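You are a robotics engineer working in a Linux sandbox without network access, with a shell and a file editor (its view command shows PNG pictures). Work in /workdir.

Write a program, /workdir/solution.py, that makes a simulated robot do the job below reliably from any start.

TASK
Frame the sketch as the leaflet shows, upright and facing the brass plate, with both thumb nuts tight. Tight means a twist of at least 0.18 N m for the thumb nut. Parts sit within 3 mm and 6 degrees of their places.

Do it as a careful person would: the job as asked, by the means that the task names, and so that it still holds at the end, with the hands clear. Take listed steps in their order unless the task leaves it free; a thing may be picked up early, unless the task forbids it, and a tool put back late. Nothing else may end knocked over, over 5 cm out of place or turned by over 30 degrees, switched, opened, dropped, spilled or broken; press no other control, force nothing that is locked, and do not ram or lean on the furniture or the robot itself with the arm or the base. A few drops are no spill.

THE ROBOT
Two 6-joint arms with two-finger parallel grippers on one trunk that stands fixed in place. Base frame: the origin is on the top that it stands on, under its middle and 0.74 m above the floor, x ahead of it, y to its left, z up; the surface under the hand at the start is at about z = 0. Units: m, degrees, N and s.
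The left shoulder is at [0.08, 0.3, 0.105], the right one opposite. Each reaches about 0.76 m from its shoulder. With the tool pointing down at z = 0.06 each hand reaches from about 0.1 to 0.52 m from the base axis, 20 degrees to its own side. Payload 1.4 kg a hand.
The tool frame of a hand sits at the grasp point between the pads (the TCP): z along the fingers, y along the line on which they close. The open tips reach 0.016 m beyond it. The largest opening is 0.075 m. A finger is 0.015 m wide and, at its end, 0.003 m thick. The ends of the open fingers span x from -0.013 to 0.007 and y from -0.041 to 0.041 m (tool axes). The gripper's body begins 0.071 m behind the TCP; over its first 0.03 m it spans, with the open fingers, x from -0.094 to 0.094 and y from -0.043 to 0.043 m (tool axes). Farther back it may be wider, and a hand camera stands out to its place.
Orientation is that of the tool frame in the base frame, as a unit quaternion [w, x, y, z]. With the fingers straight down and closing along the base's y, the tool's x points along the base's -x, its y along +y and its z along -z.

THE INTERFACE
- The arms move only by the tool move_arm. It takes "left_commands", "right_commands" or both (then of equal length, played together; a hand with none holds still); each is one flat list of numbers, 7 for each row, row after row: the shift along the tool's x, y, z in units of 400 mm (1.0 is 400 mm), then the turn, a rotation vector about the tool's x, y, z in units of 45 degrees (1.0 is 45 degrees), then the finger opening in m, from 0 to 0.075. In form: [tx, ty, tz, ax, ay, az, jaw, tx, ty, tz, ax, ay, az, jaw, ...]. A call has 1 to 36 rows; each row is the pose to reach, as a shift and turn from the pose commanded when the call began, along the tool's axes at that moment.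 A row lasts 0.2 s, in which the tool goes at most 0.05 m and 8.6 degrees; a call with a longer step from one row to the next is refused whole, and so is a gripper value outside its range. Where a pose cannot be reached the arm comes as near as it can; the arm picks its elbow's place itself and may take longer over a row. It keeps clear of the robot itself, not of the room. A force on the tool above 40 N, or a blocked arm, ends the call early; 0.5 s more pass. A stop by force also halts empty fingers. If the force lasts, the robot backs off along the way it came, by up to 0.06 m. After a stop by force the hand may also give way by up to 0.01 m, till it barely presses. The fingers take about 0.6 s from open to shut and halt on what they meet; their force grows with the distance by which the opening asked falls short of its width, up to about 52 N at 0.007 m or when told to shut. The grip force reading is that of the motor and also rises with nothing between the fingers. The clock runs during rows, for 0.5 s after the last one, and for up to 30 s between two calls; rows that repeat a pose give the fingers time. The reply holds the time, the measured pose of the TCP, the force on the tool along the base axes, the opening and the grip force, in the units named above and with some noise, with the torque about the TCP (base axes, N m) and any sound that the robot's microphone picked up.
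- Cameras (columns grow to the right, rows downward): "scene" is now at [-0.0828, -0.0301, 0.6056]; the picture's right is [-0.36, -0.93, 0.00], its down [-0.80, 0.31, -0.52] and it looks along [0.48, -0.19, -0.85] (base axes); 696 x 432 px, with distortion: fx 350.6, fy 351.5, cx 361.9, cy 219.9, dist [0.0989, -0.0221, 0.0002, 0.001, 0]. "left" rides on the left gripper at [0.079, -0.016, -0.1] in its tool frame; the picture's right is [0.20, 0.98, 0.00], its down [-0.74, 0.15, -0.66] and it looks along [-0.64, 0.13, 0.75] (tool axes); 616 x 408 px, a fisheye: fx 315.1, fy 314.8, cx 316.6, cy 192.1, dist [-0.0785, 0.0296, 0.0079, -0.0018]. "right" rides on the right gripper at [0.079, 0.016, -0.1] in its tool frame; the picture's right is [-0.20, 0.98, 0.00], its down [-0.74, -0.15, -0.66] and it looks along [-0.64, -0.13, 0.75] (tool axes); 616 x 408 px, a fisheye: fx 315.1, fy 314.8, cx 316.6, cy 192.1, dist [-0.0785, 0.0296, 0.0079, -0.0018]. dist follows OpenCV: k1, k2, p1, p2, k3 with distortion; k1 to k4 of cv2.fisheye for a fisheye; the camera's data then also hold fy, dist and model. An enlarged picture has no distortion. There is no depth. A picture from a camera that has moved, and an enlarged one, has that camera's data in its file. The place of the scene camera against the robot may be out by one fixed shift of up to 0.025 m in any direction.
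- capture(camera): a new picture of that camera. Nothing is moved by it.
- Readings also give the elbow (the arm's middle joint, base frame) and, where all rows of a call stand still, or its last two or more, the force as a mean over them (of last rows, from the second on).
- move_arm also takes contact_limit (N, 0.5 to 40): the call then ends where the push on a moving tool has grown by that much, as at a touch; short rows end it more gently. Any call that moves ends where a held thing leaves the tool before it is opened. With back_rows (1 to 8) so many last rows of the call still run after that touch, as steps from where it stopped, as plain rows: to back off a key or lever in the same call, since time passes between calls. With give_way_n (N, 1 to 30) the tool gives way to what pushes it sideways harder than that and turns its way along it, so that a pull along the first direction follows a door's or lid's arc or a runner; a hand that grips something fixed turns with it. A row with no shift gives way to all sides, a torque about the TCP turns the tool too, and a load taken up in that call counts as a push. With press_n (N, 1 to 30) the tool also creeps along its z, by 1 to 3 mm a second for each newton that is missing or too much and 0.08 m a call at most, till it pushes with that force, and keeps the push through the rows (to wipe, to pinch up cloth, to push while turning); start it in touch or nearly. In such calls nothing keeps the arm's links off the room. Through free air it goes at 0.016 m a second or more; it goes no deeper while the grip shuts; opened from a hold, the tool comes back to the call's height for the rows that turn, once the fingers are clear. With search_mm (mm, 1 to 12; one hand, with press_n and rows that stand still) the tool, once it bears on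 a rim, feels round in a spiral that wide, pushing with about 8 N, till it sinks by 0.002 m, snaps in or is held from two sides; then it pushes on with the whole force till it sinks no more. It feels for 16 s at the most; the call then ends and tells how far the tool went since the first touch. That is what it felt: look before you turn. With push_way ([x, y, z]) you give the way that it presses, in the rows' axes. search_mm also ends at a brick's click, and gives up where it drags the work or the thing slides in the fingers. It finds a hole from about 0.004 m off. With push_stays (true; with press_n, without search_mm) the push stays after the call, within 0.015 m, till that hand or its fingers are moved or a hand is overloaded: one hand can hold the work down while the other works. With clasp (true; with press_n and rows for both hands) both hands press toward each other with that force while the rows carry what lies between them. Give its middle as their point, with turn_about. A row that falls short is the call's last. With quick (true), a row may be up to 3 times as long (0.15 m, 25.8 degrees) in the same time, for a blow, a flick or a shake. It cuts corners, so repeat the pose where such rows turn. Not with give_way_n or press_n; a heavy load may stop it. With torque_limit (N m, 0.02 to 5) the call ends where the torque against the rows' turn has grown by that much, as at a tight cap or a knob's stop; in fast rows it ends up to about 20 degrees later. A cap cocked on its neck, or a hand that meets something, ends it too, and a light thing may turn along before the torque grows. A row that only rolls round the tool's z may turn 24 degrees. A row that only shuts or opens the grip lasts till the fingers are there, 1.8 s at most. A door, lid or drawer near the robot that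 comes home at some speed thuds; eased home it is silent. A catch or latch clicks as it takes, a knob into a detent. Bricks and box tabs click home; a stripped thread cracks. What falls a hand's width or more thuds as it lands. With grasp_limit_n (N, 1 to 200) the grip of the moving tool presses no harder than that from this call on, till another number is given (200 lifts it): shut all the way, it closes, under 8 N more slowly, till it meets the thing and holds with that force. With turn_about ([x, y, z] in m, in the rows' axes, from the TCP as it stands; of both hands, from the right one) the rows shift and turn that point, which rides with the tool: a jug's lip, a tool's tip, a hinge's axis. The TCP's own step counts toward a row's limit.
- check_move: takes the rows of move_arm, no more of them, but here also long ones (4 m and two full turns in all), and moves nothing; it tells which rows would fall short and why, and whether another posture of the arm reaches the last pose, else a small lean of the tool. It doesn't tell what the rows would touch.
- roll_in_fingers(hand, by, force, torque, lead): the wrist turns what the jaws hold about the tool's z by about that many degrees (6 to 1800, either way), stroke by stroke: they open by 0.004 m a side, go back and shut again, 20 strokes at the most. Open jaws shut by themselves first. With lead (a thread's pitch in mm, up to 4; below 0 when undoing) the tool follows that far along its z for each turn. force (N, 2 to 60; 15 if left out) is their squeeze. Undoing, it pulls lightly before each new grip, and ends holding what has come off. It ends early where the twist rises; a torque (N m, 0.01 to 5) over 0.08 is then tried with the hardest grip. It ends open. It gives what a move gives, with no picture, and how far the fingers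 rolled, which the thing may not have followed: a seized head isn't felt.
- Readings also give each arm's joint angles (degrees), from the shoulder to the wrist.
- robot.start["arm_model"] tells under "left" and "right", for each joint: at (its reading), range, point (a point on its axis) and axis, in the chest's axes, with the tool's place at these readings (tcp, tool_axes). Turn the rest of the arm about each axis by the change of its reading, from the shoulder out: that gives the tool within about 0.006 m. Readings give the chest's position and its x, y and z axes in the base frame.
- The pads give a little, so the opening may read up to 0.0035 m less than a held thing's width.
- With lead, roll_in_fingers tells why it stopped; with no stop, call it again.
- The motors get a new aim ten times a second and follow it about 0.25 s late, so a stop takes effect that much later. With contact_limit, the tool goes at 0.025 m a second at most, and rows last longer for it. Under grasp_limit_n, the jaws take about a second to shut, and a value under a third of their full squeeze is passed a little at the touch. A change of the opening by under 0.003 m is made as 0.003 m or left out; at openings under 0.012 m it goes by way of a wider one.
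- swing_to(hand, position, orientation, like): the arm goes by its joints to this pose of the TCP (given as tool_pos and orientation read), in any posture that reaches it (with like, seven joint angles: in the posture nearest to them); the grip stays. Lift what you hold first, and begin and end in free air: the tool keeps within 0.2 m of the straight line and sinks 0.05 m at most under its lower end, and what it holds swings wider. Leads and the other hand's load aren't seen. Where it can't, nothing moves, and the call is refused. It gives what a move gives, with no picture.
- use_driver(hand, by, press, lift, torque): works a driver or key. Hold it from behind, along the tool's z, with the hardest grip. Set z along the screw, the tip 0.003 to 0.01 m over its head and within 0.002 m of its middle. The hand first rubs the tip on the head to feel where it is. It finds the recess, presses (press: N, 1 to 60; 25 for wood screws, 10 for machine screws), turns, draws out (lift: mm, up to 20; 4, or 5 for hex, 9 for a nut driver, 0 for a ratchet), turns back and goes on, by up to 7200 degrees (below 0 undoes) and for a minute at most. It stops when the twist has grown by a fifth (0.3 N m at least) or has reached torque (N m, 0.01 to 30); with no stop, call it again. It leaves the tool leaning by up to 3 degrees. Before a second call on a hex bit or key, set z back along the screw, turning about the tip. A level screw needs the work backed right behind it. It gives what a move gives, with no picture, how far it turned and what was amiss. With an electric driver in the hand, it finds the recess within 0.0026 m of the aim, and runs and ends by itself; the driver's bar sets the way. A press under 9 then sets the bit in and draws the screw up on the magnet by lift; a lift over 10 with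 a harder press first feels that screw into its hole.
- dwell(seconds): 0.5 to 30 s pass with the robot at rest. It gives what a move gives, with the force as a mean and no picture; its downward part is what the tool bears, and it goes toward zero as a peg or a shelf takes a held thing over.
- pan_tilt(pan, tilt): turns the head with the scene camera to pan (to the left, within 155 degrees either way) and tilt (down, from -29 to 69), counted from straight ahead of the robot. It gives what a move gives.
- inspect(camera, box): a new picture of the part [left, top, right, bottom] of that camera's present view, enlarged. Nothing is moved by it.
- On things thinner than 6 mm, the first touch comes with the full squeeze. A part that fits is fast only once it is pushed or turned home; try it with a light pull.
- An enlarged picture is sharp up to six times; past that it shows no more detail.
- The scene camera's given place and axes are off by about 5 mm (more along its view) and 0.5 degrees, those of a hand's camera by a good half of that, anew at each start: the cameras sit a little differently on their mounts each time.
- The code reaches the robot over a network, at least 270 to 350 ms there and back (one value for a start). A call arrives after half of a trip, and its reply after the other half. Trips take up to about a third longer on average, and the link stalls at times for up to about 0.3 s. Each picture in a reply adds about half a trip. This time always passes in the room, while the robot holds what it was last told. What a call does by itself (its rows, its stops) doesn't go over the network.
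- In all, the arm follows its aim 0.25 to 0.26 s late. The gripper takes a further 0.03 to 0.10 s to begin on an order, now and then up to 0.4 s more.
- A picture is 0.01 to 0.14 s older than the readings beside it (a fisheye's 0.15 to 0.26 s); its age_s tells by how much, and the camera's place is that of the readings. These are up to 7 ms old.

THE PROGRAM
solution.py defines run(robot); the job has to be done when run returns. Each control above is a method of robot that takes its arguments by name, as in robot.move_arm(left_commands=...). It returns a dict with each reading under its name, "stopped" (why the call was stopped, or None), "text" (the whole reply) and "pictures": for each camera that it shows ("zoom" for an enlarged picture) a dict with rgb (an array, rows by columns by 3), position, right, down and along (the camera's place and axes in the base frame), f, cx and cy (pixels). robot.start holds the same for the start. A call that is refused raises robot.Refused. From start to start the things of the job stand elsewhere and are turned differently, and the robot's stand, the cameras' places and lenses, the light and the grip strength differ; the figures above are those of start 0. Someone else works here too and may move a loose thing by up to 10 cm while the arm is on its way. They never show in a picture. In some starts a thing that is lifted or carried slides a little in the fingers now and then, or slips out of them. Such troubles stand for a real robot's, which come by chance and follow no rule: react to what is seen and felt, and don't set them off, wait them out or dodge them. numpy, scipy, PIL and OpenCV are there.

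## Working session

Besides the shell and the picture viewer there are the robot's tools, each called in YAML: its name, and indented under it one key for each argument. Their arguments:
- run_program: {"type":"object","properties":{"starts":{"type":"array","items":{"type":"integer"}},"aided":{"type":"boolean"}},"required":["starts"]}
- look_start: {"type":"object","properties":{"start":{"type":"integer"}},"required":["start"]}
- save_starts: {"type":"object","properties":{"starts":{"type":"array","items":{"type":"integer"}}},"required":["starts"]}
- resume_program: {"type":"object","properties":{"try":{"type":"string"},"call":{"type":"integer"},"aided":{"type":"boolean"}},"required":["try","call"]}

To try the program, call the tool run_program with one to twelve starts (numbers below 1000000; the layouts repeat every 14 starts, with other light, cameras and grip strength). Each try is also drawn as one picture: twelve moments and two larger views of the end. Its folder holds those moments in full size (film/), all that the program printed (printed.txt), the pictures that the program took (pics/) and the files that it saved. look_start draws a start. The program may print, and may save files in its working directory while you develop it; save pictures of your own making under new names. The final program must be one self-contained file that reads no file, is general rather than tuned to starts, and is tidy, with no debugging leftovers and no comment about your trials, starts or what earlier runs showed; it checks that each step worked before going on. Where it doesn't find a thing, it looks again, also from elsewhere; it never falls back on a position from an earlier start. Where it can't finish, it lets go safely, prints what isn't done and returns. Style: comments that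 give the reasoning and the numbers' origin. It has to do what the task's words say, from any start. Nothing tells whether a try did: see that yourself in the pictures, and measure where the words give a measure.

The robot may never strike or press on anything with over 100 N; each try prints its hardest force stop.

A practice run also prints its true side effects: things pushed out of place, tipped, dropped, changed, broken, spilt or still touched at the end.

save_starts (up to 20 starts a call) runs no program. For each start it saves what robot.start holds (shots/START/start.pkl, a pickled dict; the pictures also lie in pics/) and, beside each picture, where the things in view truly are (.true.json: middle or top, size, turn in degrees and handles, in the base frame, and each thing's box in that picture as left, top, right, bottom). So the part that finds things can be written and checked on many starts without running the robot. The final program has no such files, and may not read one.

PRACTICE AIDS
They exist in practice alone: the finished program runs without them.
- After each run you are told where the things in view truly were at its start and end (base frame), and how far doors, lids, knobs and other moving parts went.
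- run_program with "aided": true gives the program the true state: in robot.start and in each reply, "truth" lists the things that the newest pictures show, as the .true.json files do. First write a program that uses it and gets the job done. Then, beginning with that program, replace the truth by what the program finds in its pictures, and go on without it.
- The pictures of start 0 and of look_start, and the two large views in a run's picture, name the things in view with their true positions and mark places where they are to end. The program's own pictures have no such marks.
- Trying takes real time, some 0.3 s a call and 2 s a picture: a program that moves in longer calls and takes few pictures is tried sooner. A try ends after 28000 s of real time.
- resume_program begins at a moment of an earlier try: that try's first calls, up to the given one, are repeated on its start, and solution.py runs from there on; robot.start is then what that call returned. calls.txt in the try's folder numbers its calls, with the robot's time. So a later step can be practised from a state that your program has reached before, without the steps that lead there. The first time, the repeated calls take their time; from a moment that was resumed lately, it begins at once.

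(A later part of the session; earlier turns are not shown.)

run_program:
  starts: [231,232,233,234,235,236,237,238,239,240,241]
  aided: true

```text
start 231: the program ran to its end; ended at 1483 s after 790 calls; force stops 0; side effects: none; picture: runs/076_start231/film.png
truly, at the start (base frame, m): frame base middle [0.128, -0.119, 0.073], turned 2.0 degrees; frame side middle [0.241, -0.263, 0.051], turned 152.0 degrees; frame side middle [0.42, -0.328, 0.051], turned 4.0 degrees; ball and cone sketch middle [0.434, -0.106, 0.053], turned -108.0 degrees; window mount middle [0.396, -0.093, 0.053], turned -108.0 degrees; acrylic pane middle [0.358, -0.081, 0.053], turned -108.0 degrees; top rail middle [0.342, 0.107, 0.007], turned -41.0 degrees; thumb nut middle [0.27, -0.136, 0.009], turned -8.0 degrees; manikin chest middle [0.351, 0.31, 0.05], turned -90.0 degrees; manikin forearm middle [0.281, 0.277, 0.052], turned -90.0 degrees; manikin forearm middle [0.281, 0.347, 0.052], turned -90.0 degrees; manikin thigh middle [0.351, 0.425, 0.05], turned -90.0 degrees; peg board middle [0.283, 0.35, 0.021], turned -90.0 degrees; manikin shin middle [0.288, 0.425, 0.05], turned -90.0 degrees; manikin upper arm middle [0.213, 0.313, 0.033], turned -90.0 degrees; sheet rack middle [0.394, -0.093, 0.012], turned -108.0 degrees
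truly, at the end (base frame, m): frame base middle [0.122, 0.021, 0.073], turned -81.0 degrees; frame side middle [0.11, 0.096, 0.067], turned 99.0 degrees; frame side middle [0.134, -0.054, 0.067], turned -81.0 degrees; ball and cone sketch middle [0.133, 0.023, 0.068], turned -81.0 degrees; window mount middle [0.122, 0.021, 0.068], turned -81.0 degrees; acrylic pane middle [0.111, 0.02, 0.068], turned -81.0 degrees; top rail middle [0.122, 0.021, 0.125], turned 99.0 degrees; thumb nut middle [0.27, -0.136, 0.009], turned -8.0 degrees; thumb nut middle [0.16, -0.402, 0.009], turned -4.0 degrees; manikin shin middle [0.288, 0.425, 0.05], turned -90.0 degrees; manikin stand middle [0.25, 0.54, 0.086], turned -90.0 degrees; manikin thigh middle [0.351, 0.425, 0.05], turned -90.0 degrees; manikin forearm middle [0.281, 0.347, 0.052], turned -90.0 degrees; manikin shin middle [0.288, 0.655, 0.05], turned -90.0 degrees; manikin upper arm middle [0.213, 0.313, 0.033], turned -90.0 degrees; peg board middle [0.283, 0.35, 0.021], turned -90.0 degrees

start 232: the program ran to its end; ended at 779 s after 350 calls; force stops 0; side effects: none; picture: runs/076_start232/film.png
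truly, at the start (base frame, m): frame base middle [0.174, -0.122, 0.073], turned -144.0 degrees; frame side middle [0.363, -0.299, 0.051], turned 34.0 degrees; frame side middle [0.424, -0.243, 0.051], turned 13.0 degrees; ball and cone sketch middle [0.411, -0.089, 0.053], turned -87.0 degrees; window mount middle [0.371, -0.091, 0.053], turned -87.0 degrees; acrylic pane middle [0.331, -0.094, 0.053], turned -87.0 degrees; top rail middle [0.264, 0.147, 0.007], turned -9.0 degrees; thumb nut middle [0.235, -0.301, 0.009], turned -58.0 degrees; thumb nut middle [0.292, -0.272, 0.009], turned 122.0 degrees; manikin chest middle [0.351, 0.41, 0.05], turned -90.0 degrees; manikin forearm middle [0.281, 0.377, 0.052], turned -90.0 degrees; manikin forearm middle [0.281, 0.447, 0.052], turned -90.0 degrees; framing leaflet middle [0.575, -0.176, 0.133], turned -87.0 degrees; peg board middle [0.283, 0.45, 0.021], turned -90.0 degrees; sheet rack middle [0.369, -0.092, 0.012], turned -87.0 degrees; manikin upper arm middle [0.213, 0.413, 0.033], turned -90.0 degrees
truly, at the end (base frame, m): frame base middle [0.18, -0.047, 0.073], turned -138.0 degrees; frame side middle [0.123, -0.098, 0.067], turned -138.0 degrees; frame side middle [0.237, 0.005, 0.067], turned 41.0 degrees; ball and cone sketch middle [0.187, -0.055, 0.068], turned -138.0 degrees; window mount middle [0.18, -0.047, 0.068], turned -138.0 degrees; acrylic pane middle [0.172, -0.038, 0.068], turned -138.0 degrees; top rail middle [0.18, -0.046, 0.125], turned 42.0 degrees; thumb nut middle [0.235, -0.301, 0.009], turned -58.0 degrees; thumb nut middle [0.292, -0.272, 0.009], turned 122.0 degrees; manikin chest middle [0.351, 0.41, 0.05], turned -90.0 degrees; manikin forearm middle [0.281, 0.377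, 0.052], turned -90.0 degrees; manikin forearm middle [0.281, 0.447, 0.052], turned -90.0 degrees; peg board middle [0.283, 0.45, 0.021], turned -90.0 degrees; manikin upper arm middle [0.213, 0.413, 0.033], turned -90.0 degrees; manikin thigh middle [0.351, 0.525, 0.05], turned -90.0 degrees; manikin shin middle [0.288, 0.525, 0.05], turned -90.0 degrees

start 233: the program ran to its end; ended at 3598 s after 1055 calls; force stops 0; side effects: fr sketch is still touched; picture: runs/076_start233/film.png
truly, at the start (base frame, m): frame base middle [0.098, -0.477, 0.073], turned -154.0 degrees; frame side middle [0.227, -0.316, 0.051], turned -16.0 degrees; frame side middle [0.405, -0.376, 0.051], turned 152.0 degrees; ball and cone sketch middle [0.431, -0.246, 0.053], turned -84.0 degrees; window mount middle [0.391, -0.25, 0.053], turned -84.0 degrees; acrylic pane middle [0.352, -0.254, 0.053], turned -84.0 degrees; top rail middle [0.263, -0.06, 0.007], turned 52.0 degrees; thumb nut middle [0.285, -0.249, 0.009], turned 156.0 degrees; thumb nut middle [0.284, -0.392, 0.009], turned 85.0 degrees; manikin thigh middle [0.351, 0.325, 0.05], turned -90.0 degrees; manikin chest middle [0.351, 0.21, 0.05], turned -90.0 degrees; sheet rack middle [0.389, -0.25, 0.012], turned -84.0 degrees; manikin shin middle [0.288, 0.325, 0.05], turned -90.0 degrees; manikin forearm middle [0.281, 0.247, 0.052], turned -90.0 degrees; peg board middle [0.283, 0.25, 0.021], turned -90.0 degrees; manikin forearm middle [0.281, 0.177, 0.052], turned -90.0 degrees
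truly, at the end (base frame, m): frame base middle [0.171, -0.037, 0.073], turned 54.0 degrees; frame side middle [0.126, -0.098, 0.067], turned -126.0 degrees; frame side middle [0.218, 0.024, 0.071], turned 73.0 degrees; ball and cone sketch middle [0.18, -0.047, 0.175], turned -125.0 degrees; window mount middle [0.392, -0.25, 0.053], turned -84.0 degrees; top rail middle [0.263, -0.06, 0.007], turned 52.0 degrees; manikin thigh middle [0.351, 0.325, 0.05], turned -90.0 degrees; manikin chest middle [0.351, 0.21, 0.05], turned -90.0 degrees; manikin shin middle [0.288, 0.325, 0.05], turned -90.0 degrees; manikin forearm middle [0.281, 0.247, 0.052], turned -90.0 degrees; peg board middle [0.283, 0.25, 0.021], turned -90.0 degrees; manikin forearm middle [0.281, 0.177, 0.052], turned -90.0 degrees; manikin upper arm middle [0.213, 0.213, 0.033], turned -90.0 degrees; manikin leaflet middle [0.569, 0.44, 0.133], turned -90.0 degrees; manikin stand middle [0.25, 0.44, 0.086], turned -90.0 degrees; manikin thigh middle [0.351, 0.555, 0.05], turned -90.0 degrees

start 234: the program ran to its end; ended at 1247 s after 525 calls; force stops 0; side effects: none; picture: runs/076_start234/film.png
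truly, at the start (base frame, m): frame base middle [0.159, -0.002, 0.073], turned -68.0 degrees; frame side middle [0.129, -0.394, 0.051], turned 55.0 degrees; frame side middle [0.179, -0.459, 0.051], turned -10.0 degrees; ball and cone sketch middle [0.403, -0.247, 0.053], turned -85.0 degrees; window mount middle [0.368, -0.25, 0.053], turned -85.0 degrees; acrylic pane middle [0.328, -0.253, 0.053], turned -85.0 degrees; top rail middle [0.292, -0.04, 0.007], turned -98.0 degrees; thumb nut middle [0.255, -0.284, 0.009], turned 93.0 degrees; thumb nut middle [0.278, -0.416, 0.009], turned 83.0 degrees; manikin chest middle [0.351, 0.26, 0.05], turned -90.0 degrees; manikin thigh middle [0.351, 0.375, 0.05], turned -90.0 degrees; sheet rack middle [0.366, -0.25, 0.012], turned -85.0 degrees; manikin forearm middle [0.281, 0.297, 0.052], turned -90.0 degrees; manikin forearm middle [0.281, 0.227, 0.052], turned -90.0 degrees; manikin shin middle [0.288, 0.375, 0.05], turned -90.0 degrees; peg board middle [0.283, 0.3, 0.021], turned -90.0 degrees
truly, at the end (base frame, m): frame base middle [0.159, -0.002, 0.073], turned -68.0 degrees; frame side middle [0.187, -0.073, 0.067], turned -68.0 degrees; frame side middle [0.13, 0.069, 0.067], turned 112.0 degrees; ball and cone sketch middle [0.17, 0.002, 0.068], turned -68.0 degrees; window mount middle [0.159, -0.002, 0.068], turned -68.0 degrees; acrylic pane middle [0.149, -0.006, 0.068], turned -68.0 degrees; top rail middle [0.158, -0.003, 0.125], turned -68.0 degrees; thumb nut middle [0.255, -0.284, 0.009], turned 93.0 degrees; thumb nut middle [0.278, -0.416, 0.009], turned 83.0 degrees; manikin chest middle [0.351, 0.26, 0.05], turned -90.0 degrees; manikin thigh middle [0.351, 0.375, 0.05], turned -90.0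 degrees; manikin forearm middle [0.281, 0.297, 0.052], turned -90.0 degrees; manikin shin middle [0.288, 0.375, 0.05], turned -90.0 degrees; manikin forearm middle [0.281, 0.227, 0.052], turned -90.0 degrees; peg board middle [0.283, 0.3, 0.021], turned -90.0 degrees; manikin upper arm middle [0.213, 0.263, 0.033], turned -90.0 degrees

start 235: the program ran to its end; ended at 614 s after 412 calls; force stops 0; side effects: fr stile0 is still touched; picture: runs/076_start235/film.png
truly, at the start (base frame, m): frame base middle [0.376, -0.448, 0.073], turned -99.0 degrees; frame side middle [0.249, -0.407, 0.051], turned 87.0 degrees; frame side middle [0.171, -0.445, 0.051], turned 64.0 degrees; ball and cone sketch middle [0.415, -0.197, 0.053], turned -107.0 degrees; window mount middle [0.382, -0.186, 0.053], turned -107.0 degrees; acrylic pane middle [0.344, -0.175, 0.053], turned -107.0 degrees; top rail middle [0.131, -0.124, 0.007], turned 21.0 degrees; thumb nut middle [0.216, -0.243, 0.009], turned 114.0 degrees; thumb nut middle [0.27, -0.493, 0.009], turned 30.0 degrees; manikin thigh middle [0.351, 0.325, 0.05], turned -90.0 degrees; manikin chest middle [0.351, 0.21, 0.05], turned -90.0 degrees; manikin shin middle [0.288, 0.325, 0.05], turned -90.0 degrees; manikin forearm middle [0.281, 0.247, 0.052], turned -90.0 degrees; peg board middle [0.283, 0.25, 0.021], turned -90.0 degrees; manikin forearm middle [0.281, 0.177, 0.052], turned -90.0 degrees; manikin upper arm middle [0.213, 0.213, 0.033], turned -90.0 degrees
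truly, at the end (base frame, m): frame base middle [0.273, -0.061, 0.073], turned -120.0 degrees; frame side middle [0.312, 0.005, 0.072], turned 98.0 degrees; frame side middle [0.313, -0.113, 0.012], turned 147.0 degrees; ball and cone sketch middle [0.415, -0.197, 0.053], turned -107.0 degrees; window mount middle [0.382, -0.186, 0.053], turned -107.0 degrees; acrylic pane middle [0.344, -0.175, 0.053], turned -107.0 degrees; top rail middle [0.161, -0.012, 0.007], turned 72.0 degrees; thumb nut middle [0.216, -0.243, 0.009], turned 114.0 degrees; manikin thigh middle [0.351, 0.325, 0.05], turned -90.0 degrees; manikin chest middle [0.351, 0.21, 0.05], turned -90.0 degrees; manikin shin middle [0.288, 0.325, 0.05], turned -90.0 degrees; manikin forearm middle [0.281, 0.247, 0.052], turned -90.0 degrees; peg board middle [0.283, 0.25, 0.021], turned -90.0 degrees; manikin forearm middle [0.281, 0.177, 0.052], turned -90.0 degrees; sheet rack middle [0.38, -0.186, 0.012], turned -107.0 degrees; manikin upper arm middle [0.213, 0.213, 0.033], turned -90.0 degrees

start 236: the program ran to its end; ended at 1157 s after 551 calls; force stops 0; side effects: none; picture: runs/076_start236/film.png
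truly, at the start (base frame, m): frame base middle [0.201, -0.204, 0.073], turned -89.0 degrees; frame side middle [0.221, -0.051, 0.051], turned 113.0 degrees; frame side middle [0.108, -0.141, 0.051], turned -176.0 degrees; ball and cone sketch middle [0.377, -0.148, 0.053], turned -93.0 degrees; window mount middle [0.337, -0.147, 0.053], turned -93.0 degrees; acrylic pane middle [0.297, -0.145, 0.053], turned -93.0 degrees; top rail middle [0.168, 0.085, 0.007], turned 21.0 degrees; thumb nut middle [0.356, -0.273, 0.009], turned -49.0 degrees; thumb nut middle [0.26, -0.418, 0.009], turned 142.0 degrees; manikin chest middle [0.301, 0.26, 0.05], turned -90.0 degrees; manikin thigh middle [0.301, 0.375, 0.05], turned -90.0 degrees; manikin forearm middle [0.231, 0.297, 0.052], turned -90.0 degrees; manikin shin middle [0.238, 0.375, 0.05], turned -90.0 degrees; manikin forearm middle [0.231, 0.227, 0.052], turned -90.0 degrees; sheet rack middle [0.335, -0.147, 0.012], turned -93.0 degrees; peg board middle [0.233, 0.3, 0.021], turned -90.0 degrees
truly, at the end (base frame, m): frame base middle [0.207, -0.083, 0.073], turned -90.0 degrees; frame side middle [0.207, -0.159, 0.067], turned -91.0 degrees; frame side middle [0.207, -0.007, 0.067], turned 90.0 degrees; ball and cone sketch middle [0.218, -0.084, 0.068], turned -90.0 degrees; window mount middle [0.207, -0.083, 0.068], turned -90.0 degrees; acrylic pane middle [0.196, -0.084, 0.068], turned -90.0 degrees; top rail middle [0.207, -0.084, 0.125], turned 90.0 degrees; thumb nut middle [0.356, -0.273, 0.009], turned -49.0 degrees; thumb nut middle [0.26, -0.418, 0.009], turned 142.0 degrees; manikin chest middle [0.301, 0.26, 0.05], turned -90.0 degrees; manikin thigh middle [0.301, 0.375, 0.05], turned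 -90.0 degrees; manikin forearm middle [0.231, 0.297, 0.052], turned -90.0 degrees; manikin shin middle [0.238, 0.375, 0.05], turned -90.0 degrees; manikin forearm middle [0.231, 0.227, 0.052], turned -90.0 degrees; peg board middle [0.233, 0.3, 0.021], turned -90.0 degrees; sheet rack middle [0.336, -0.147, 0.012], turned -92.0 degrees

start 237: the program ran to its end; ended at 964 s after 378 calls; force stops 0; side effects: none; picture: runs/076_start237/film.png
truly, at the start (base frame, m): frame base middle [0.19, -0.1, 0.073], turned -99.0 degrees; frame side middle [0.329, -0.316, 0.051], turned -21.0 degrees; frame side middle [0.389, -0.367, 0.051], turned -34.0 degrees; ball and cone sketch middle [0.384, -0.115, 0.053], turned -73.0 degrees; window mount middle [0.346, -0.126, 0.053], turned -73.0 degrees; acrylic pane middle [0.308, -0.138, 0.053], turned -73.0 degrees; top rail middle [0.247, 0.132, 0.007], turned 163.0 degrees; thumb nut middle [0.1, -0.073, 0.009], turned 51.0 degrees; thumb nut middle [0.281, -0.276, 0.009], turned 174.0 degrees; manikin chest middle [0.301, 0.36, 0.05], turned -90.0 degrees; framing leaflet middle [0.552, -0.213, 0.133], turned -88.0 degrees; manikin forearm middle [0.231, 0.327, 0.052], turned -90.0 degrees; manikin forearm middle [0.231, 0.397, 0.052], turned -90.0 degrees; sheet rack middle [0.344, -0.127, 0.012], turned -73.0 degrees; manikin thigh middle [0.301, 0.475, 0.05], turned -90.0 degrees; peg board middle [0.233, 0.4, 0.021], turned -90.0 degrees
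truly, at the end (base frame, m): frame base middle [0.201, -0.042, 0.073], turned -96.0 degrees; frame side middle [0.138, -0.058, 0.012], turned -164.0 degrees; frame side middle [0.208, 0.034, 0.067], turned 85.0 degrees; ball and cone sketch middle [0.384, -0.115, 0.053], turned -73.0 degrees; window mount middle [0.346, -0.126, 0.053], turned -73.0 degrees; acrylic pane middle [0.308, -0.138, 0.053], turned -73.0 degrees; top rail middle [0.247, 0.132, 0.007], turned 163.0 degrees; thumb nut middle [0.097, -0.072, 0.009], turned 51.0 degrees; thumb nut middle [0.281, -0.276, 0.009], turned 174.0 degrees; manikin chest middle [0.301, 0.36, 0.05], turned -90.0 degrees; manikin forearm middle [0.231, 0.327, 0.052], turned -90.0 degrees; manikin forearm middle [0.231, 0.397, 0.052], turned -90.0 degrees; manikin thigh middle [0.301, 0.475, 0.05], turned -90.0 degrees; peg board middle [0.233, 0.4, 0.021], turned -90.0 degrees; manikin shin middle [0.238, 0.475, 0.05], turned -90.0 degrees; manikin upper arm middle [0.163, 0.363, 0.033], turned -90.0 degrees

start 238: the program ran to its end; ended at 1744 s after 731 calls; force stops 0; side effects: none; picture: runs/076_start238/film.png
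truly, at the start (base frame, m): frame base middle [0.248, -0.14, 0.073], turned -89.0 degrees; frame side middle [0.163, -0.452, 0.051], turned -73.0 degrees; frame side middle [0.151, -0.144, 0.018], turned 126.0 degrees; ball and cone sketch middle [0.419, -0.072, 0.053], turned -84.0 degrees; window mount middle [0.379, -0.076, 0.053], turned -84.0 degrees; acrylic pane middle [0.34, -0.08, 0.053], turned -84.0 degrees; top rail middle [0.186, 0.103, 0.007], turned -9.0 degrees; thumb nut middle [0.113, -0.113, 0.009], turned -145.0 degrees; thumb nut middle [0.361, -0.305, 0.009], turned 15.0 degrees; manikin chest middle [0.351, 0.31, 0.05], turned -90.0 degrees; manikin forearm middle [0.281, 0.277, 0.052], turned -90.0 degrees; manikin forearm middle [0.281, 0.347, 0.052], turned -90.0 degrees; manikin thigh middle [0.351, 0.425, 0.05], turned -90.0 degrees; peg board middle [0.283, 0.35, 0.021], turned -90.0 degrees; manikin shin middle [0.288, 0.425, 0.05], turned -90.0 degrees; manikin upper arm middle [0.213, 0.313, 0.033], turned -90.0 degrees
truly, at the end (base frame, m): frame base middle [0.207, -0.083, 0.073], turned -101.0 degrees; frame side middle [0.222, -0.009, 0.071], turned 77.0 degrees; frame side middle [0.192, -0.158, 0.067], turned -101.0 degrees; ball and cone sketch middle [0.217, -0.086, 0.068], turned -101.0 degrees; window mount middle [0.207, -0.083, 0.068], turned -101.0 degrees; acrylic pane middle [0.196, -0.081, 0.068], turned -101.0 degrees; top rail middle [0.207, -0.083, 0.127], turned 79.0 degrees; thumb nut middle [0.113, -0.113, 0.009], turned -145.0 degrees; thumb nut middle [0.361, -0.305, 0.009], turned 15.0 degrees; manikin chest middle [0.351, 0.31, 0.05], turned -90.0 degrees; manikin forearm middle [0.281, 0.277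, 0.052], turned -90.0 degrees; manikin forearm middle [0.281, 0.347, 0.052], turned -90.0 degrees; manikin thigh middle [0.351, 0.425, 0.05], turned -90.0 degrees; peg board middle [0.283, 0.35, 0.021], turned -90.0 degrees; manikin shin middle [0.288, 0.425, 0.05], turned -90.0 degrees; manikin upper arm middle [0.213, 0.313, 0.033], turned -90.0 degrees

start 239: the program ran to its end; ended at 2896 s after 917 calls; force stops 0; side effects: fr sketch is still touched; picture: runs/076_start239/film.png
truly, at the start (base frame, m): frame base middle [0.252, -0.126, 0.073], turned -91.0 degrees; frame side middle [0.225, -0.462, 0.051], turned -70.0 degrees; frame side middle [0.159, -0.19, 0.051], turned 119.0 degrees; ball and cone sketch middle [0.41, -0.13, 0.053], turned -90.0 degrees; window mount middle [0.37, -0.13, 0.053], turned -90.0 degrees; acrylic pane middle [0.33, -0.13, 0.053], turned -90.0 degrees; top rail middle [0.246, 0.094, 0.007], turned 103.0 degrees; thumb nut middle [0.428, -0.281, 0.009], turned -163.0 degrees; thumb nut middle [0.285, -0.401, 0.009], turned -113.0 degrees; manikin chest middle [0.351, 0.31, 0.05], turned -90.0 degrees; manikin forearm middle [0.281, 0.277, 0.052], turned -90.0 degrees; manikin forearm middle [0.281, 0.347, 0.052], turned -90.0 degrees; sheet rack middle [0.368, -0.13, 0.012], turned -90.0 degrees; manikin thigh middle [0.351, 0.425, 0.05], turned -90.0 degrees; peg board middle [0.283, 0.35, 0.021], turned -90.0 degrees; manikin shin middle [0.288, 0.425, 0.05], turned -90.0 degrees
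truly, at the end (base frame, m): frame base middle [0.252, -0.126, 0.073], turned -91.0 degrees; frame side middle [0.255, -0.048, 0.071], turned 123.0 degrees; frame side middle [0.251, -0.202, 0.067], turned -90.0 degrees; ball and cone sketch middle [0.264, -0.125, 0.193], turned -90.0 degrees; window mount middle [0.365, -0.129, 0.053], turned -89.0 degrees; acrylic pane middle [0.332, -0.13, 0.053], turned -89.0 degrees; top rail middle [0.246, 0.094, 0.007], turned 103.0 degrees; thumb nut middle [0.428, -0.281, 0.009], turned -163.0 degrees; thumb nut middle [0.285, -0.401, 0.009], turned -113.0 degrees; manikin chest middle [0.351, 0.31, 0.05], turned -90.0 degrees; manikin forearm middle [0.281, 0.277, 0.052], turned -90.0 degrees; manikin forearm middle [0.281, 0.347, 0.052], turned -90.0 degrees; manikin thigh middle [0.351, 0.425, 0.05], turned -90.0 degrees; peg board middle [0.283, 0.35, 0.021], turned -90.0 degrees; manikin shin middle [0.288, 0.425, 0.05], turned -90.0 degrees; manikin upper arm middle [0.213, 0.313, 0.033], turned -90.0 degrees

start 240: the program ran to its end; ended at 686 s after 407 calls; force stops 0; side effects: fr mount is still touched; picture: runs/076_start240/film.png
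truly, at the start (base frame, m): frame base middle [0.167, -0.143, 0.073], turned 97.0 degrees; frame side middle [0.201, -0.331, 0.051], turned 18.0 degrees; frame side middle [0.37, -0.305, 0.051], turned -101.0 degrees; ball and cone sketch middle [0.412, -0.08, 0.053], turned -99.0 degrees; window mount middle [0.372, -0.074, 0.053], turned -99.0 degrees; acrylic pane middle [0.333, -0.068, 0.053], turned -99.0 degrees; top rail middle [0.291, 0.148, 0.007], turned -23.0 degrees; thumb nut middle [0.332, -0.226, 0.009], turned 137.0 degrees; thumb nut middle [0.19, 0.019, 0.009], turned 31.0 degrees; manikin chest middle [0.351, 0.41, 0.05], turned -90.0 degrees; manikin forearm middle [0.281, 0.377, 0.052], turned -90.0 degrees; manikin forearm middle [0.281, 0.447, 0.052], turned -90.0 degrees; peg board middle [0.283, 0.45, 0.021], turned -90.0 degrees; manikin upper arm middle [0.213, 0.413, 0.033], turned -90.0 degrees; manikin thigh middle [0.351, 0.525, 0.05], turned -90.0 degrees; sheet rack middle [0.37, -0.074, 0.012], turned -99.0 degrees
truly, at the end (base frame, m): frame base middle [0.164, -0.063, 0.073], turned -139.0 degrees; frame side middle [0.107, -0.113, 0.067], turned -139.0 degrees; frame side middle [0.222, -0.012, 0.071], turned -7.0 degrees; ball and cone sketch middle [0.147, -0.004, 0.017], turned 60.0 degrees; window mount middle [0.375, -0.074, 0.101], turned -100.0 degrees; acrylic pane middle [0.333, -0.068, 0.053], turned -99.0 degrees; top rail middle [0.291, 0.148, 0.007], turned -23.0 degrees; thumb nut middle [0.332, -0.226, 0.009], turned 137.0 degrees; thumb nut middle [0.129, 0.097, 0.009], turned 54.0 degrees; sheet rack middle [0.371, -0.074, 0.012], turned -99.0 degrees; manikin chest middle [0.351, 0.41, 0.05], turned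 -90.0 degrees; manikin forearm middle [0.281, 0.377, 0.052], turned -90.0 degrees; framing leaflet middle [0.572, -0.062, 0.133], turned -94.0 degrees; manikin forearm middle [0.281, 0.447, 0.052], turned -90.0 degrees; peg board middle [0.283, 0.45, 0.021], turned -90.0 degrees; manikin upper arm middle [0.213, 0.413, 0.033], turned -90.0 degrees

start 241: the program ran to its end; ended at 1014 s after 549 calls; force stops 0; side effects: none; picture: runs/076_start241/film.png
truly, at the start (base frame, m): frame base middle [0.219, -0.157, 0.073], turned -75.0 degrees; frame side middle [0.429, -0.372, 0.051], turned 50.0 degrees; frame side middle [0.234, -0.317, 0.051], turned 170.0 degrees; ball and cone sketch middle [0.427, -0.152, 0.053], turned -67.0 degrees; window mount middle [0.39, -0.168, 0.053], turned -67.0 degrees; acrylic pane middle [0.354, -0.183, 0.053], turned -67.0 degrees; top rail middle [0.264, 0.085, 0.007], turned -29.0 degrees; thumb nut middle [0.289, -0.428, 0.009], turned -125.0 degrees; thumb nut middle [0.333, -0.363, 0.009], turned -154.0 degrees; manikin chest middle [0.351, 0.31, 0.05], turned -90.0 degrees; manikin forearm middle [0.281, 0.277, 0.052], turned -90.0 degrees; manikin forearm middle [0.281, 0.347, 0.052], turned -90.0 degrees; manikin thigh middle [0.351, 0.425, 0.05], turned -90.0 degrees; peg board middle [0.283, 0.35, 0.021], turned -90.0 degrees; manikin shin middle [0.288, 0.425, 0.05], turned -90.0 degrees; sheet rack middle [0.388, -0.169, 0.012], turned -67.0 degrees
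truly, at the end (base frame, m): frame base middle [0.144, -0.033, 0.073], turned -121.0 degrees; frame side middle [0.183, 0.032, 0.067], turned 59.0 degrees; frame side middle [0.104, -0.098, 0.067], turned -122.0 degrees; ball and cone sketch middle [0.153, -0.039, 0.068], turned -121.0 degrees; window mount middle [0.144, -0.034, 0.068], turned -122.0 degrees; acrylic pane middle [0.134, -0.027, 0.068], turned -122.0 degrees; top rail middle [0.144, -0.032, 0.125], turned 58.0 degrees; thumb nut middle [0.289, -0.428, 0.009], turned -125.0 degrees; thumb nut middle [0.333, -0.363, 0.009], turned -154.0 degrees; manikin chest middle [0.351, 0.31, 0.05], turned -90.0 degrees; manikin forearm middle [0.281, 0.277, 0.052], turned -90.0 degrees; manikin forearm middle [0.281, 0.347, 0.052], turned -90.0 degrees; manikin thigh middle [0.351, 0.425, 0.05], turned -90.0 degrees; peg board middle [0.283, 0.35, 0.021], turned -90.0 degrees; manikin shin middle [0.288, 0.425, 0.05], turned -90.0 degrees; manikin upper arm middle [0.213, 0.313, 0.033], turned -90.0 degrees
```

```bash
cd /workdir; for s in 233 238 239 240; do echo "== $s"; grep -A7 "INJECT twist" runs/076_start$s/log.txt | cut -c1-150 | grep -v "opening\|TROUBLE"; done; for s in 231 232 234 235 236 237 241; do echo "== $s"; grep "INJECT\|seated\|TROUBLE\|UNFIN\|CRASH\|DONE" runs/076_start$s/log.txt | grep -v "injected" | awk '{k=$0; sub(/^\[[^]]*\] /,"",k); if(k!=p) print; p=k}' | cut -c1-130 | grep -v "seated .True, True\|seated .None, True" ; done
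```

```text
== 233
[148 431s] INJECT twist 15 side [-76.7   0.7 116.1] [   2.2    0.2 -164.8]
[153 435s]    see right base True n28 q0.82 s1 c1.00 [ 0.8 -0.1  0.4] [-0. -0. -0.]
[153 435s]    WIDER right side ['q0.49 n136', 'q0.57 n145']
[153 435s]    see right side True n145 q0.57 s41 c0.94 [ 2.7 -1.5 -1.5] [-0.6  0.7 10.5]
[154 437s]    see scene base True n220 q0.70 s1 c0.83 [ 0.  -0.   0.1] [-0. -0. -0.]
[154 438s]    WIDER scene side ['q0.52 n346', 'q0.53 n345']
[154 438s]    see scene side True n345 q0.53 s1 c1.00 [-1.5 -0.5  0.3] [ 0.  -0.1  0.5]
== 238
[154 371s] INJECT twist -15 side [-76.4   0.1 116.2] [ -2.5   0.4 164.9]
[155 372s] move_arm | None [0.2352, -0.0126, 0.1923] | right joints allow a turn about the tool's z of: [130.0, -120.0] ; heard: thud
[159 376s]    see scene base True n285 q0.87 s0 c0.83 [-0. -0.  0.] [-0. -0. -0.]
[159 377s]    WIDER scene side ['q0.54 n341', 'q0.59 n347']
[159 377s]    see scene side True n347 q0.59 s11 c1.00 [1.8 0.5 0.6] [ 0.2 -0.  -5.5]
[159 377s] seated [None, True] [ 0.2  0.2 -0.5] [ 0.  -0.  -2.8]
[160 378s]    see scene base True n337 q0.89 s0 c0.88 [0. 0. 0.] [ 0.  0. -0.]
== 239
[137 282s] INJECT twist 25 side [-75.7   1.2 114.1] [   2.1   -2.6 -154.9]
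[138 284s] move_arm | None [0.2636, -0.0457, 0.1966] | right joints allow a turn about the tool's z of: [200.0, -40.0] ; heard: thud
[142 286s]    see right base True n58 q0.89 s1 c1.00 [ 0.3 -0.2 -0.9] [-0.2  0.  -0.1]
[142 287s]    WIDER right side ['q0.57 n487', 'q0.55 n500']
[142 287s]    see right side True n500 q0.55 s1 c1.00 [ 0.4 -1.8 -0.5] [-0.2  0.2  0.8]
[143 288s]    see scene base True n300 q0.80 s0 c0.78 [-0. -0.  0.] [0. 0. 0.]
[143 288s]    WIDER scene side ['q0.28 n236', 'q0.38 n225']
== 240
[152 332s] INJECT twist -40 side [-76.8  -2.3 114.3] [ -2.   -2.2 139.9]
[153 333s] move_arm | None [0.2269, -0.0085, 0.1926] | right joints allow a turn about the tool's z of: [50.0, -190.0] ; heard: thud
[156 336s]    see right base True n95 q0.85 s1 c1.00 [ 0.  -1.5  0.6] [-0.2  0.1  0.1]
[156 337s]    WIDER right side ['q0.48 n576', 'q0.49 n559']
[156 337s]    see right side True n559 q0.49 s4 c1.00 [-3.2  0.5  1.4] [-0.3  0.1  1.7]
[157 339s]    see scene base True n137 q0.89 s0 c0.93 [-0. -0.  0.] [ 0. -0. -0.]
[157 339s]    WIDER scene side ['q0.39 n266', 'q0.52 n229']
== 231
[141 332s] INJECT twist 5 side [-75.5   0.9 116. ] [   2.3   -1.1 -175.2]
[378 588s] INJECT hover 2 side [ 76.7   0.1 151.1] [0.9 1.2 0.2]
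[509 793s] TROUBLE the top rail isn't where it was
[606 864s] INJECT hover 2 top rail [  0.1  -1.5 152.9] [  -4.7    0.4 -179.7]
[612 870s] seated [False, False] [0. 0. 0.] [-0. -0. -0.]
[655 939s] TROUBLE the top rail isn't where it was
[766 1105s] TROUBLE the top rail can't be put aside
[790 1146s] UNFINISHED too many setbacks
== 232
[43 206s] TROUBLE the base has slid down in the fingers
[81 292s] INJECT twist -8 side [-75.9  -0.5 110.7] [ -4.2  -1.7 171.7]
[206 522s] INJECT hover 3 side [ 75.8  -0.2 136.4] [ 1.9 -2.3  0.1]
[340 730s] INJECT hover 3 top rail [  0.4   0.2 154.6] [-0.6  3.   0. ]
[350 738s] DONE
== 234
[78 277s] INJECT twist -25 side [-76.7  -1.2 116.3] [ -1.7   1.  154.6]
[84 283s] seated [False, False] [-0. -0.  0.] [0. 0. 0.]
[216 514s] INJECT hover 3 side [ 76.3   0.8 137.3] [-1.1 -1.5  0.3]
[252 577s] TROUBLE stopped in row 17 (right hand): the held thing left the tool; the commanded pose is now the measured one
[325 693s] TROUBLE the side doesn't go home
[516 1028s] INJECT hover 2 top rail [ -0.8  -1.2 152.8] [  -4.     1.  -179.8]
[525 1039s] DONE
== 235
[246 406s] INJECT twist 40 side [-77.1   2.8 114.7] [   2.    -0.9 -139.8]
[252 412s] seated [True, False] [-0. -0.  0.] [ 0.  0. -0.]
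[309 482s] INJECT hover 2 side [ 74.   -0.8 149.6] [0.6 2.3 0.3]
[314 487s] seated [None, False] [0. 0. 0.] [0. 0. 0.]
[340 544s] TROUBLE the fingers missed the side
[412 636s] UNFINISHED too many setbacks
== 236
[129 333s] INJECT twist -5 side [-76.2  -0.3 117.8] [ -2.6   1.  175. ]
[303 574s] INJECT hover 3 side [ 76.   -0.4 136.8] [-1.5 -2.9  0.5]
[551 948s] DONE
== 237
[87 263s] INJECT twist 8 side [-76.4   0.4 118.8] [   1.6   -1.  -171.5]
[123 337s] TROUBLE stopped in row 7 (right hand): the held thing left the tool; the commanded pose is now the measured one
[225 525s] TROUBLE stopped in row 11 (right hand): the held thing left the tool; the commanded pose is now the measured one
[228 528s] seated [None, False] [ 0. -0.  0.] [0. 0. 0.]
[264 638s] TROUBLE the side can't be put aside
[378 882s] UNFINISHED too many setbacks
== 241
[90 286s] TROUBLE the side isn't where it was
[166 411s] INJECT twist 60 side [-77.8   3.2 114.7] [   2.3   -1.  -119.9]
[172 417s] seated [False, False] [0. 0. 0.] [ 0. -0. -0.]
[330 652s] INJECT hover 2 side [ 76.6   0.3 151. ] [-0.4  1.3  0.1]
[394 743s] INJECT hover 2 mount [ -1.1  -0.1 129.3] [-0.2  5.1  0.5]
[540 834s] INJECT hover 3 top rail [  0.2   0.1 153.4] [-0.2  3.3 -0. ]
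[549 841s] DONE
```

```bash
cd /workdir && sed -n '/INJECT hover 2 top rail/,$p' runs/076_start231/log.txt | grep -v "   see \(scene\|right\) \(base\|rack\|thumb\)\|opening\|WIDER" | cut -c1-140 | head -32; dev/v 076_start231 4 380 0611*rail 0612*rail 063*cf*rail 064*cf*rail 065*rail 066*cf*rail
```

```text
[606 864s] INJECT hover 2 top rail [  0.1  -1.5 152.9] [  -4.7    0.4 -179.7]
[608 866s] TROUBLE injected drop
[611 868s]    see right top rail False n355 q0.51 s5 c0.95 [-0.3  2.4 -4.1] [-0.3  0.3  1.3]
[612 870s]    see scene top rail False n393 q0.59 s12 c1.00 [ 0.7 -3.5  6.1] [-1.  -1.  -1.8]
[612 870s] seated [False, False] [0. 0. 0.] [-0. -0. -0.]
[618 875s]   confirm scene top rail False [232.   4.   0.] [ 0.  0. 90.] rests 1 
[627 884s]   confirm scene top rail False [228.   4.   0.] [ 0.  0. 90.] rests 1 
[628 885s]   confirm scene top rail False [228.  12.   0.] [ 0.  0. 90.] rests 1 
[628 886s]   confirm scene top rail False [228.  12.   0.] [ 0.  0. 90.] rests 1 
[631 890s]   confirm right top rail True [228.  12.   0.] [ 0.  0. 90.] rests 1 e66/q0.62/s28/c1.00
[631 890s] asked top rail 0 0 inf
[631 894s] plan inf [-40.    0.   20.1] [  -0. -160.   -0.] None
[631 894s] asked top rail 0 0 inf
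[631 894s] asked top rail 0 0 inf
[631 894s] asked top rail 0 0 inf
[631 894s] asked top rail 0 0 inf
[631 895s] drag 0.3687863084128813 [  0. -30.   0.] [-0. -0. -0.]
[634 902s]    see right side False n443 q0.46 s11 c1.00 [3.6 6.2 4.1] [1.  0.3 0.2]
[635 904s]    see right side False n435 q0.44 s11 c1.00 [4.  6.8 2.5] [ 1.2 -0.3  0.2]
[637 906s]    see scene side True n77 q0.78 s1 c1.00 [ 0.1  0.  -0. ] [-0. -0. -0.]
[639 908s] down [-0.6 -1.2  0.2] [ 0.1 -0.   0.1]
[640 909s]    see right side False n400 q0.08 s6 c0.93 [ 0.6 -4.9  1.1] [ 1.  -0.1 -0.2]
[641 911s]    see right side False n345 q0.08 s2 c0.93 [-0.9 -3.5 -1.4] [ 0.  -0.1  0.2]
[643 913s]    see scene side True n23 q0.66 s0 c1.00 [0. 0. 0.] [ 0. -0.  0.]
[644 914s] width 0.0351 58.0
[645 920s] tugged [-8.61 -2.69 -1.5 ] [5.2, 0.0, 0.0] 0.0351
[647 926s] tugged [ 4.2  -0.36  0.12] [4.0, 0.0, 0.8] 0.0351
[648 927s] dragged [-0.5  3.1 -0.1] [0.5 0.1 3.4]
[651 932s]    see right side True n289 q0.51 s2 c1.00 [ 4.6 -1.5 -1.4] [-0.4  0.3 -2.9]
[654 937s]    see right top rail False n260 q0.08 s20 c0.00 [-4.  15.  -0.8] [0.6 0.4 0.9]
[655 939s]    see right top rail False n201 q0.23 s37 c0.00 [-16.2  33.   -1.4] [ 0.1  0.5 10.3]
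[655 939s] TROUBLE the top rail isn't where it was
6
```

View /tmp/a.png

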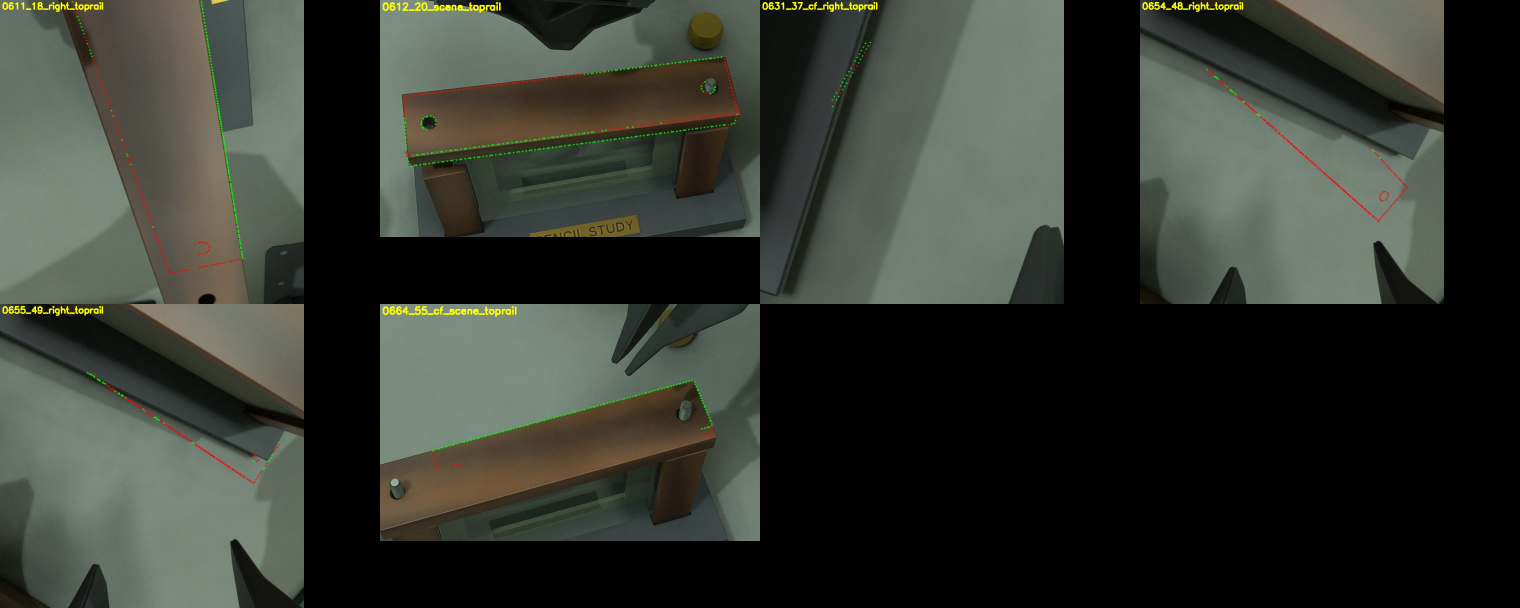

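```bash
cd /workdir && sed -n '/\[228 528s\] seated/,$p' runs/076_start237/log.txt | grep -v "   see \|opening\|WIDER" | cut -c1-130 | head -24; echo; sed -n '/\[314 487s\] seated/,$p' runs/076_start235/log.txt | grep -v "   see \|opening\|WIDER" | cut -c1-130 | head -16; python - <<'EOF'
import cv2, glob, numpy as np
T=[]
for s in (237,235):
    im=cv2.imread(sorted(glob.glob('/workdir/runs/076_start%d/film/*.png'%s))[-1]); T.append(cv2.resize(im[110:380,220:520],None,fx=1.8,fy=1.8))
cv2.imwrite('/tmp/a.png',np.hstack(T))
EOF
```

```text
[228 528s] seated [None, False] [ 0. -0.  0.] [0. 0. 0.]
[251 553s]   confirm scene side True [144. -76.   0.] [ 0.  0. 84.] rests 3 e1501/q0.89/s1/c1.00 e1495/q0.89/s1/c1.00 e592/q0.90/s
[251 553s] asked side 0 0 inf
[251 587s] plan inf [ 0.  0. 82.] [  -0. -124.   -0.] None
[251 587s] asked side 0 0 inf
[251 587s] asked side 0 0 inf
[251 588s] asked side 0 0 inf
[251 588s] asked side 0 0 inf
[251 589s] drag 0.411323184130653 [ 0. -0.  0.] [ 0. -0.  0.]
[256 597s] down [2.9 2.1 3.4] [-0.2  0.3  0.2]
[258 600s] width 0.0351 58.8
[258 600s] dragged [-0.  0. -0.] [0. 0. 0.]
[264 607s] asked side 0 0 inf
[264 638s] TROUBLE the side can't be put aside
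[271 646s] asked side 0 0 inf
[271 647s] asked side 0 0 inf
[271 647s] asked side 0 0 inf
[271 647s] asked side 0 0 inf
[271 647s] asked side 0 0 inf
[271 647s] drag 0.4115622128672768 [-0.  0.  0.] [-0. -0.  0.]
[275 651s] down [3.6 1.8 4.4] [-0.5  0.5  0. ]
[277 653s] width 0.0351 59.0
[277 653s] dragged [-0. -0. -0.] [ 0. -0.  0.]
[283 661s] asked side 0 0 inf

[314 487s] seated [None, False] [0. 0. 0.] [0. 0. 0.]
[333 512s]   confirm scene side True [ 316. -120.    0.] [ 0.  0. 60.] rests 3 e1332/q0.90/s1/c1.00 e1313/q0.90/s1/c1.00 e408/q0.8
[333 512s] asked side 0 0 inf
[333 530s] plan inf [ 0.  0. 82.] [  -0. -124.   -0.] None
[333 530s] asked side 0 0 inf
[333 530s] asked side 0 0 inf
[333 530s] asked side 0 0 inf
[333 530s] asked side 0 0 inf
[333 530s] drag 0.3665321471607956 [  0. -30.   0.] [ 0. -0.  0.]
[338 541s] down [ 2.  -1.1  0.2] [-0.1  0.4  0.1]
[340 544s] width 0.0418 53.3
[340 544s] TROUBLE the fingers missed the side
[347 550s] asked side 0 0 inf
[347 550s] asked side 0 0 inf
[347 550s] asked side 0 0 inf
[347 550s] asked side 0 0 inf
```

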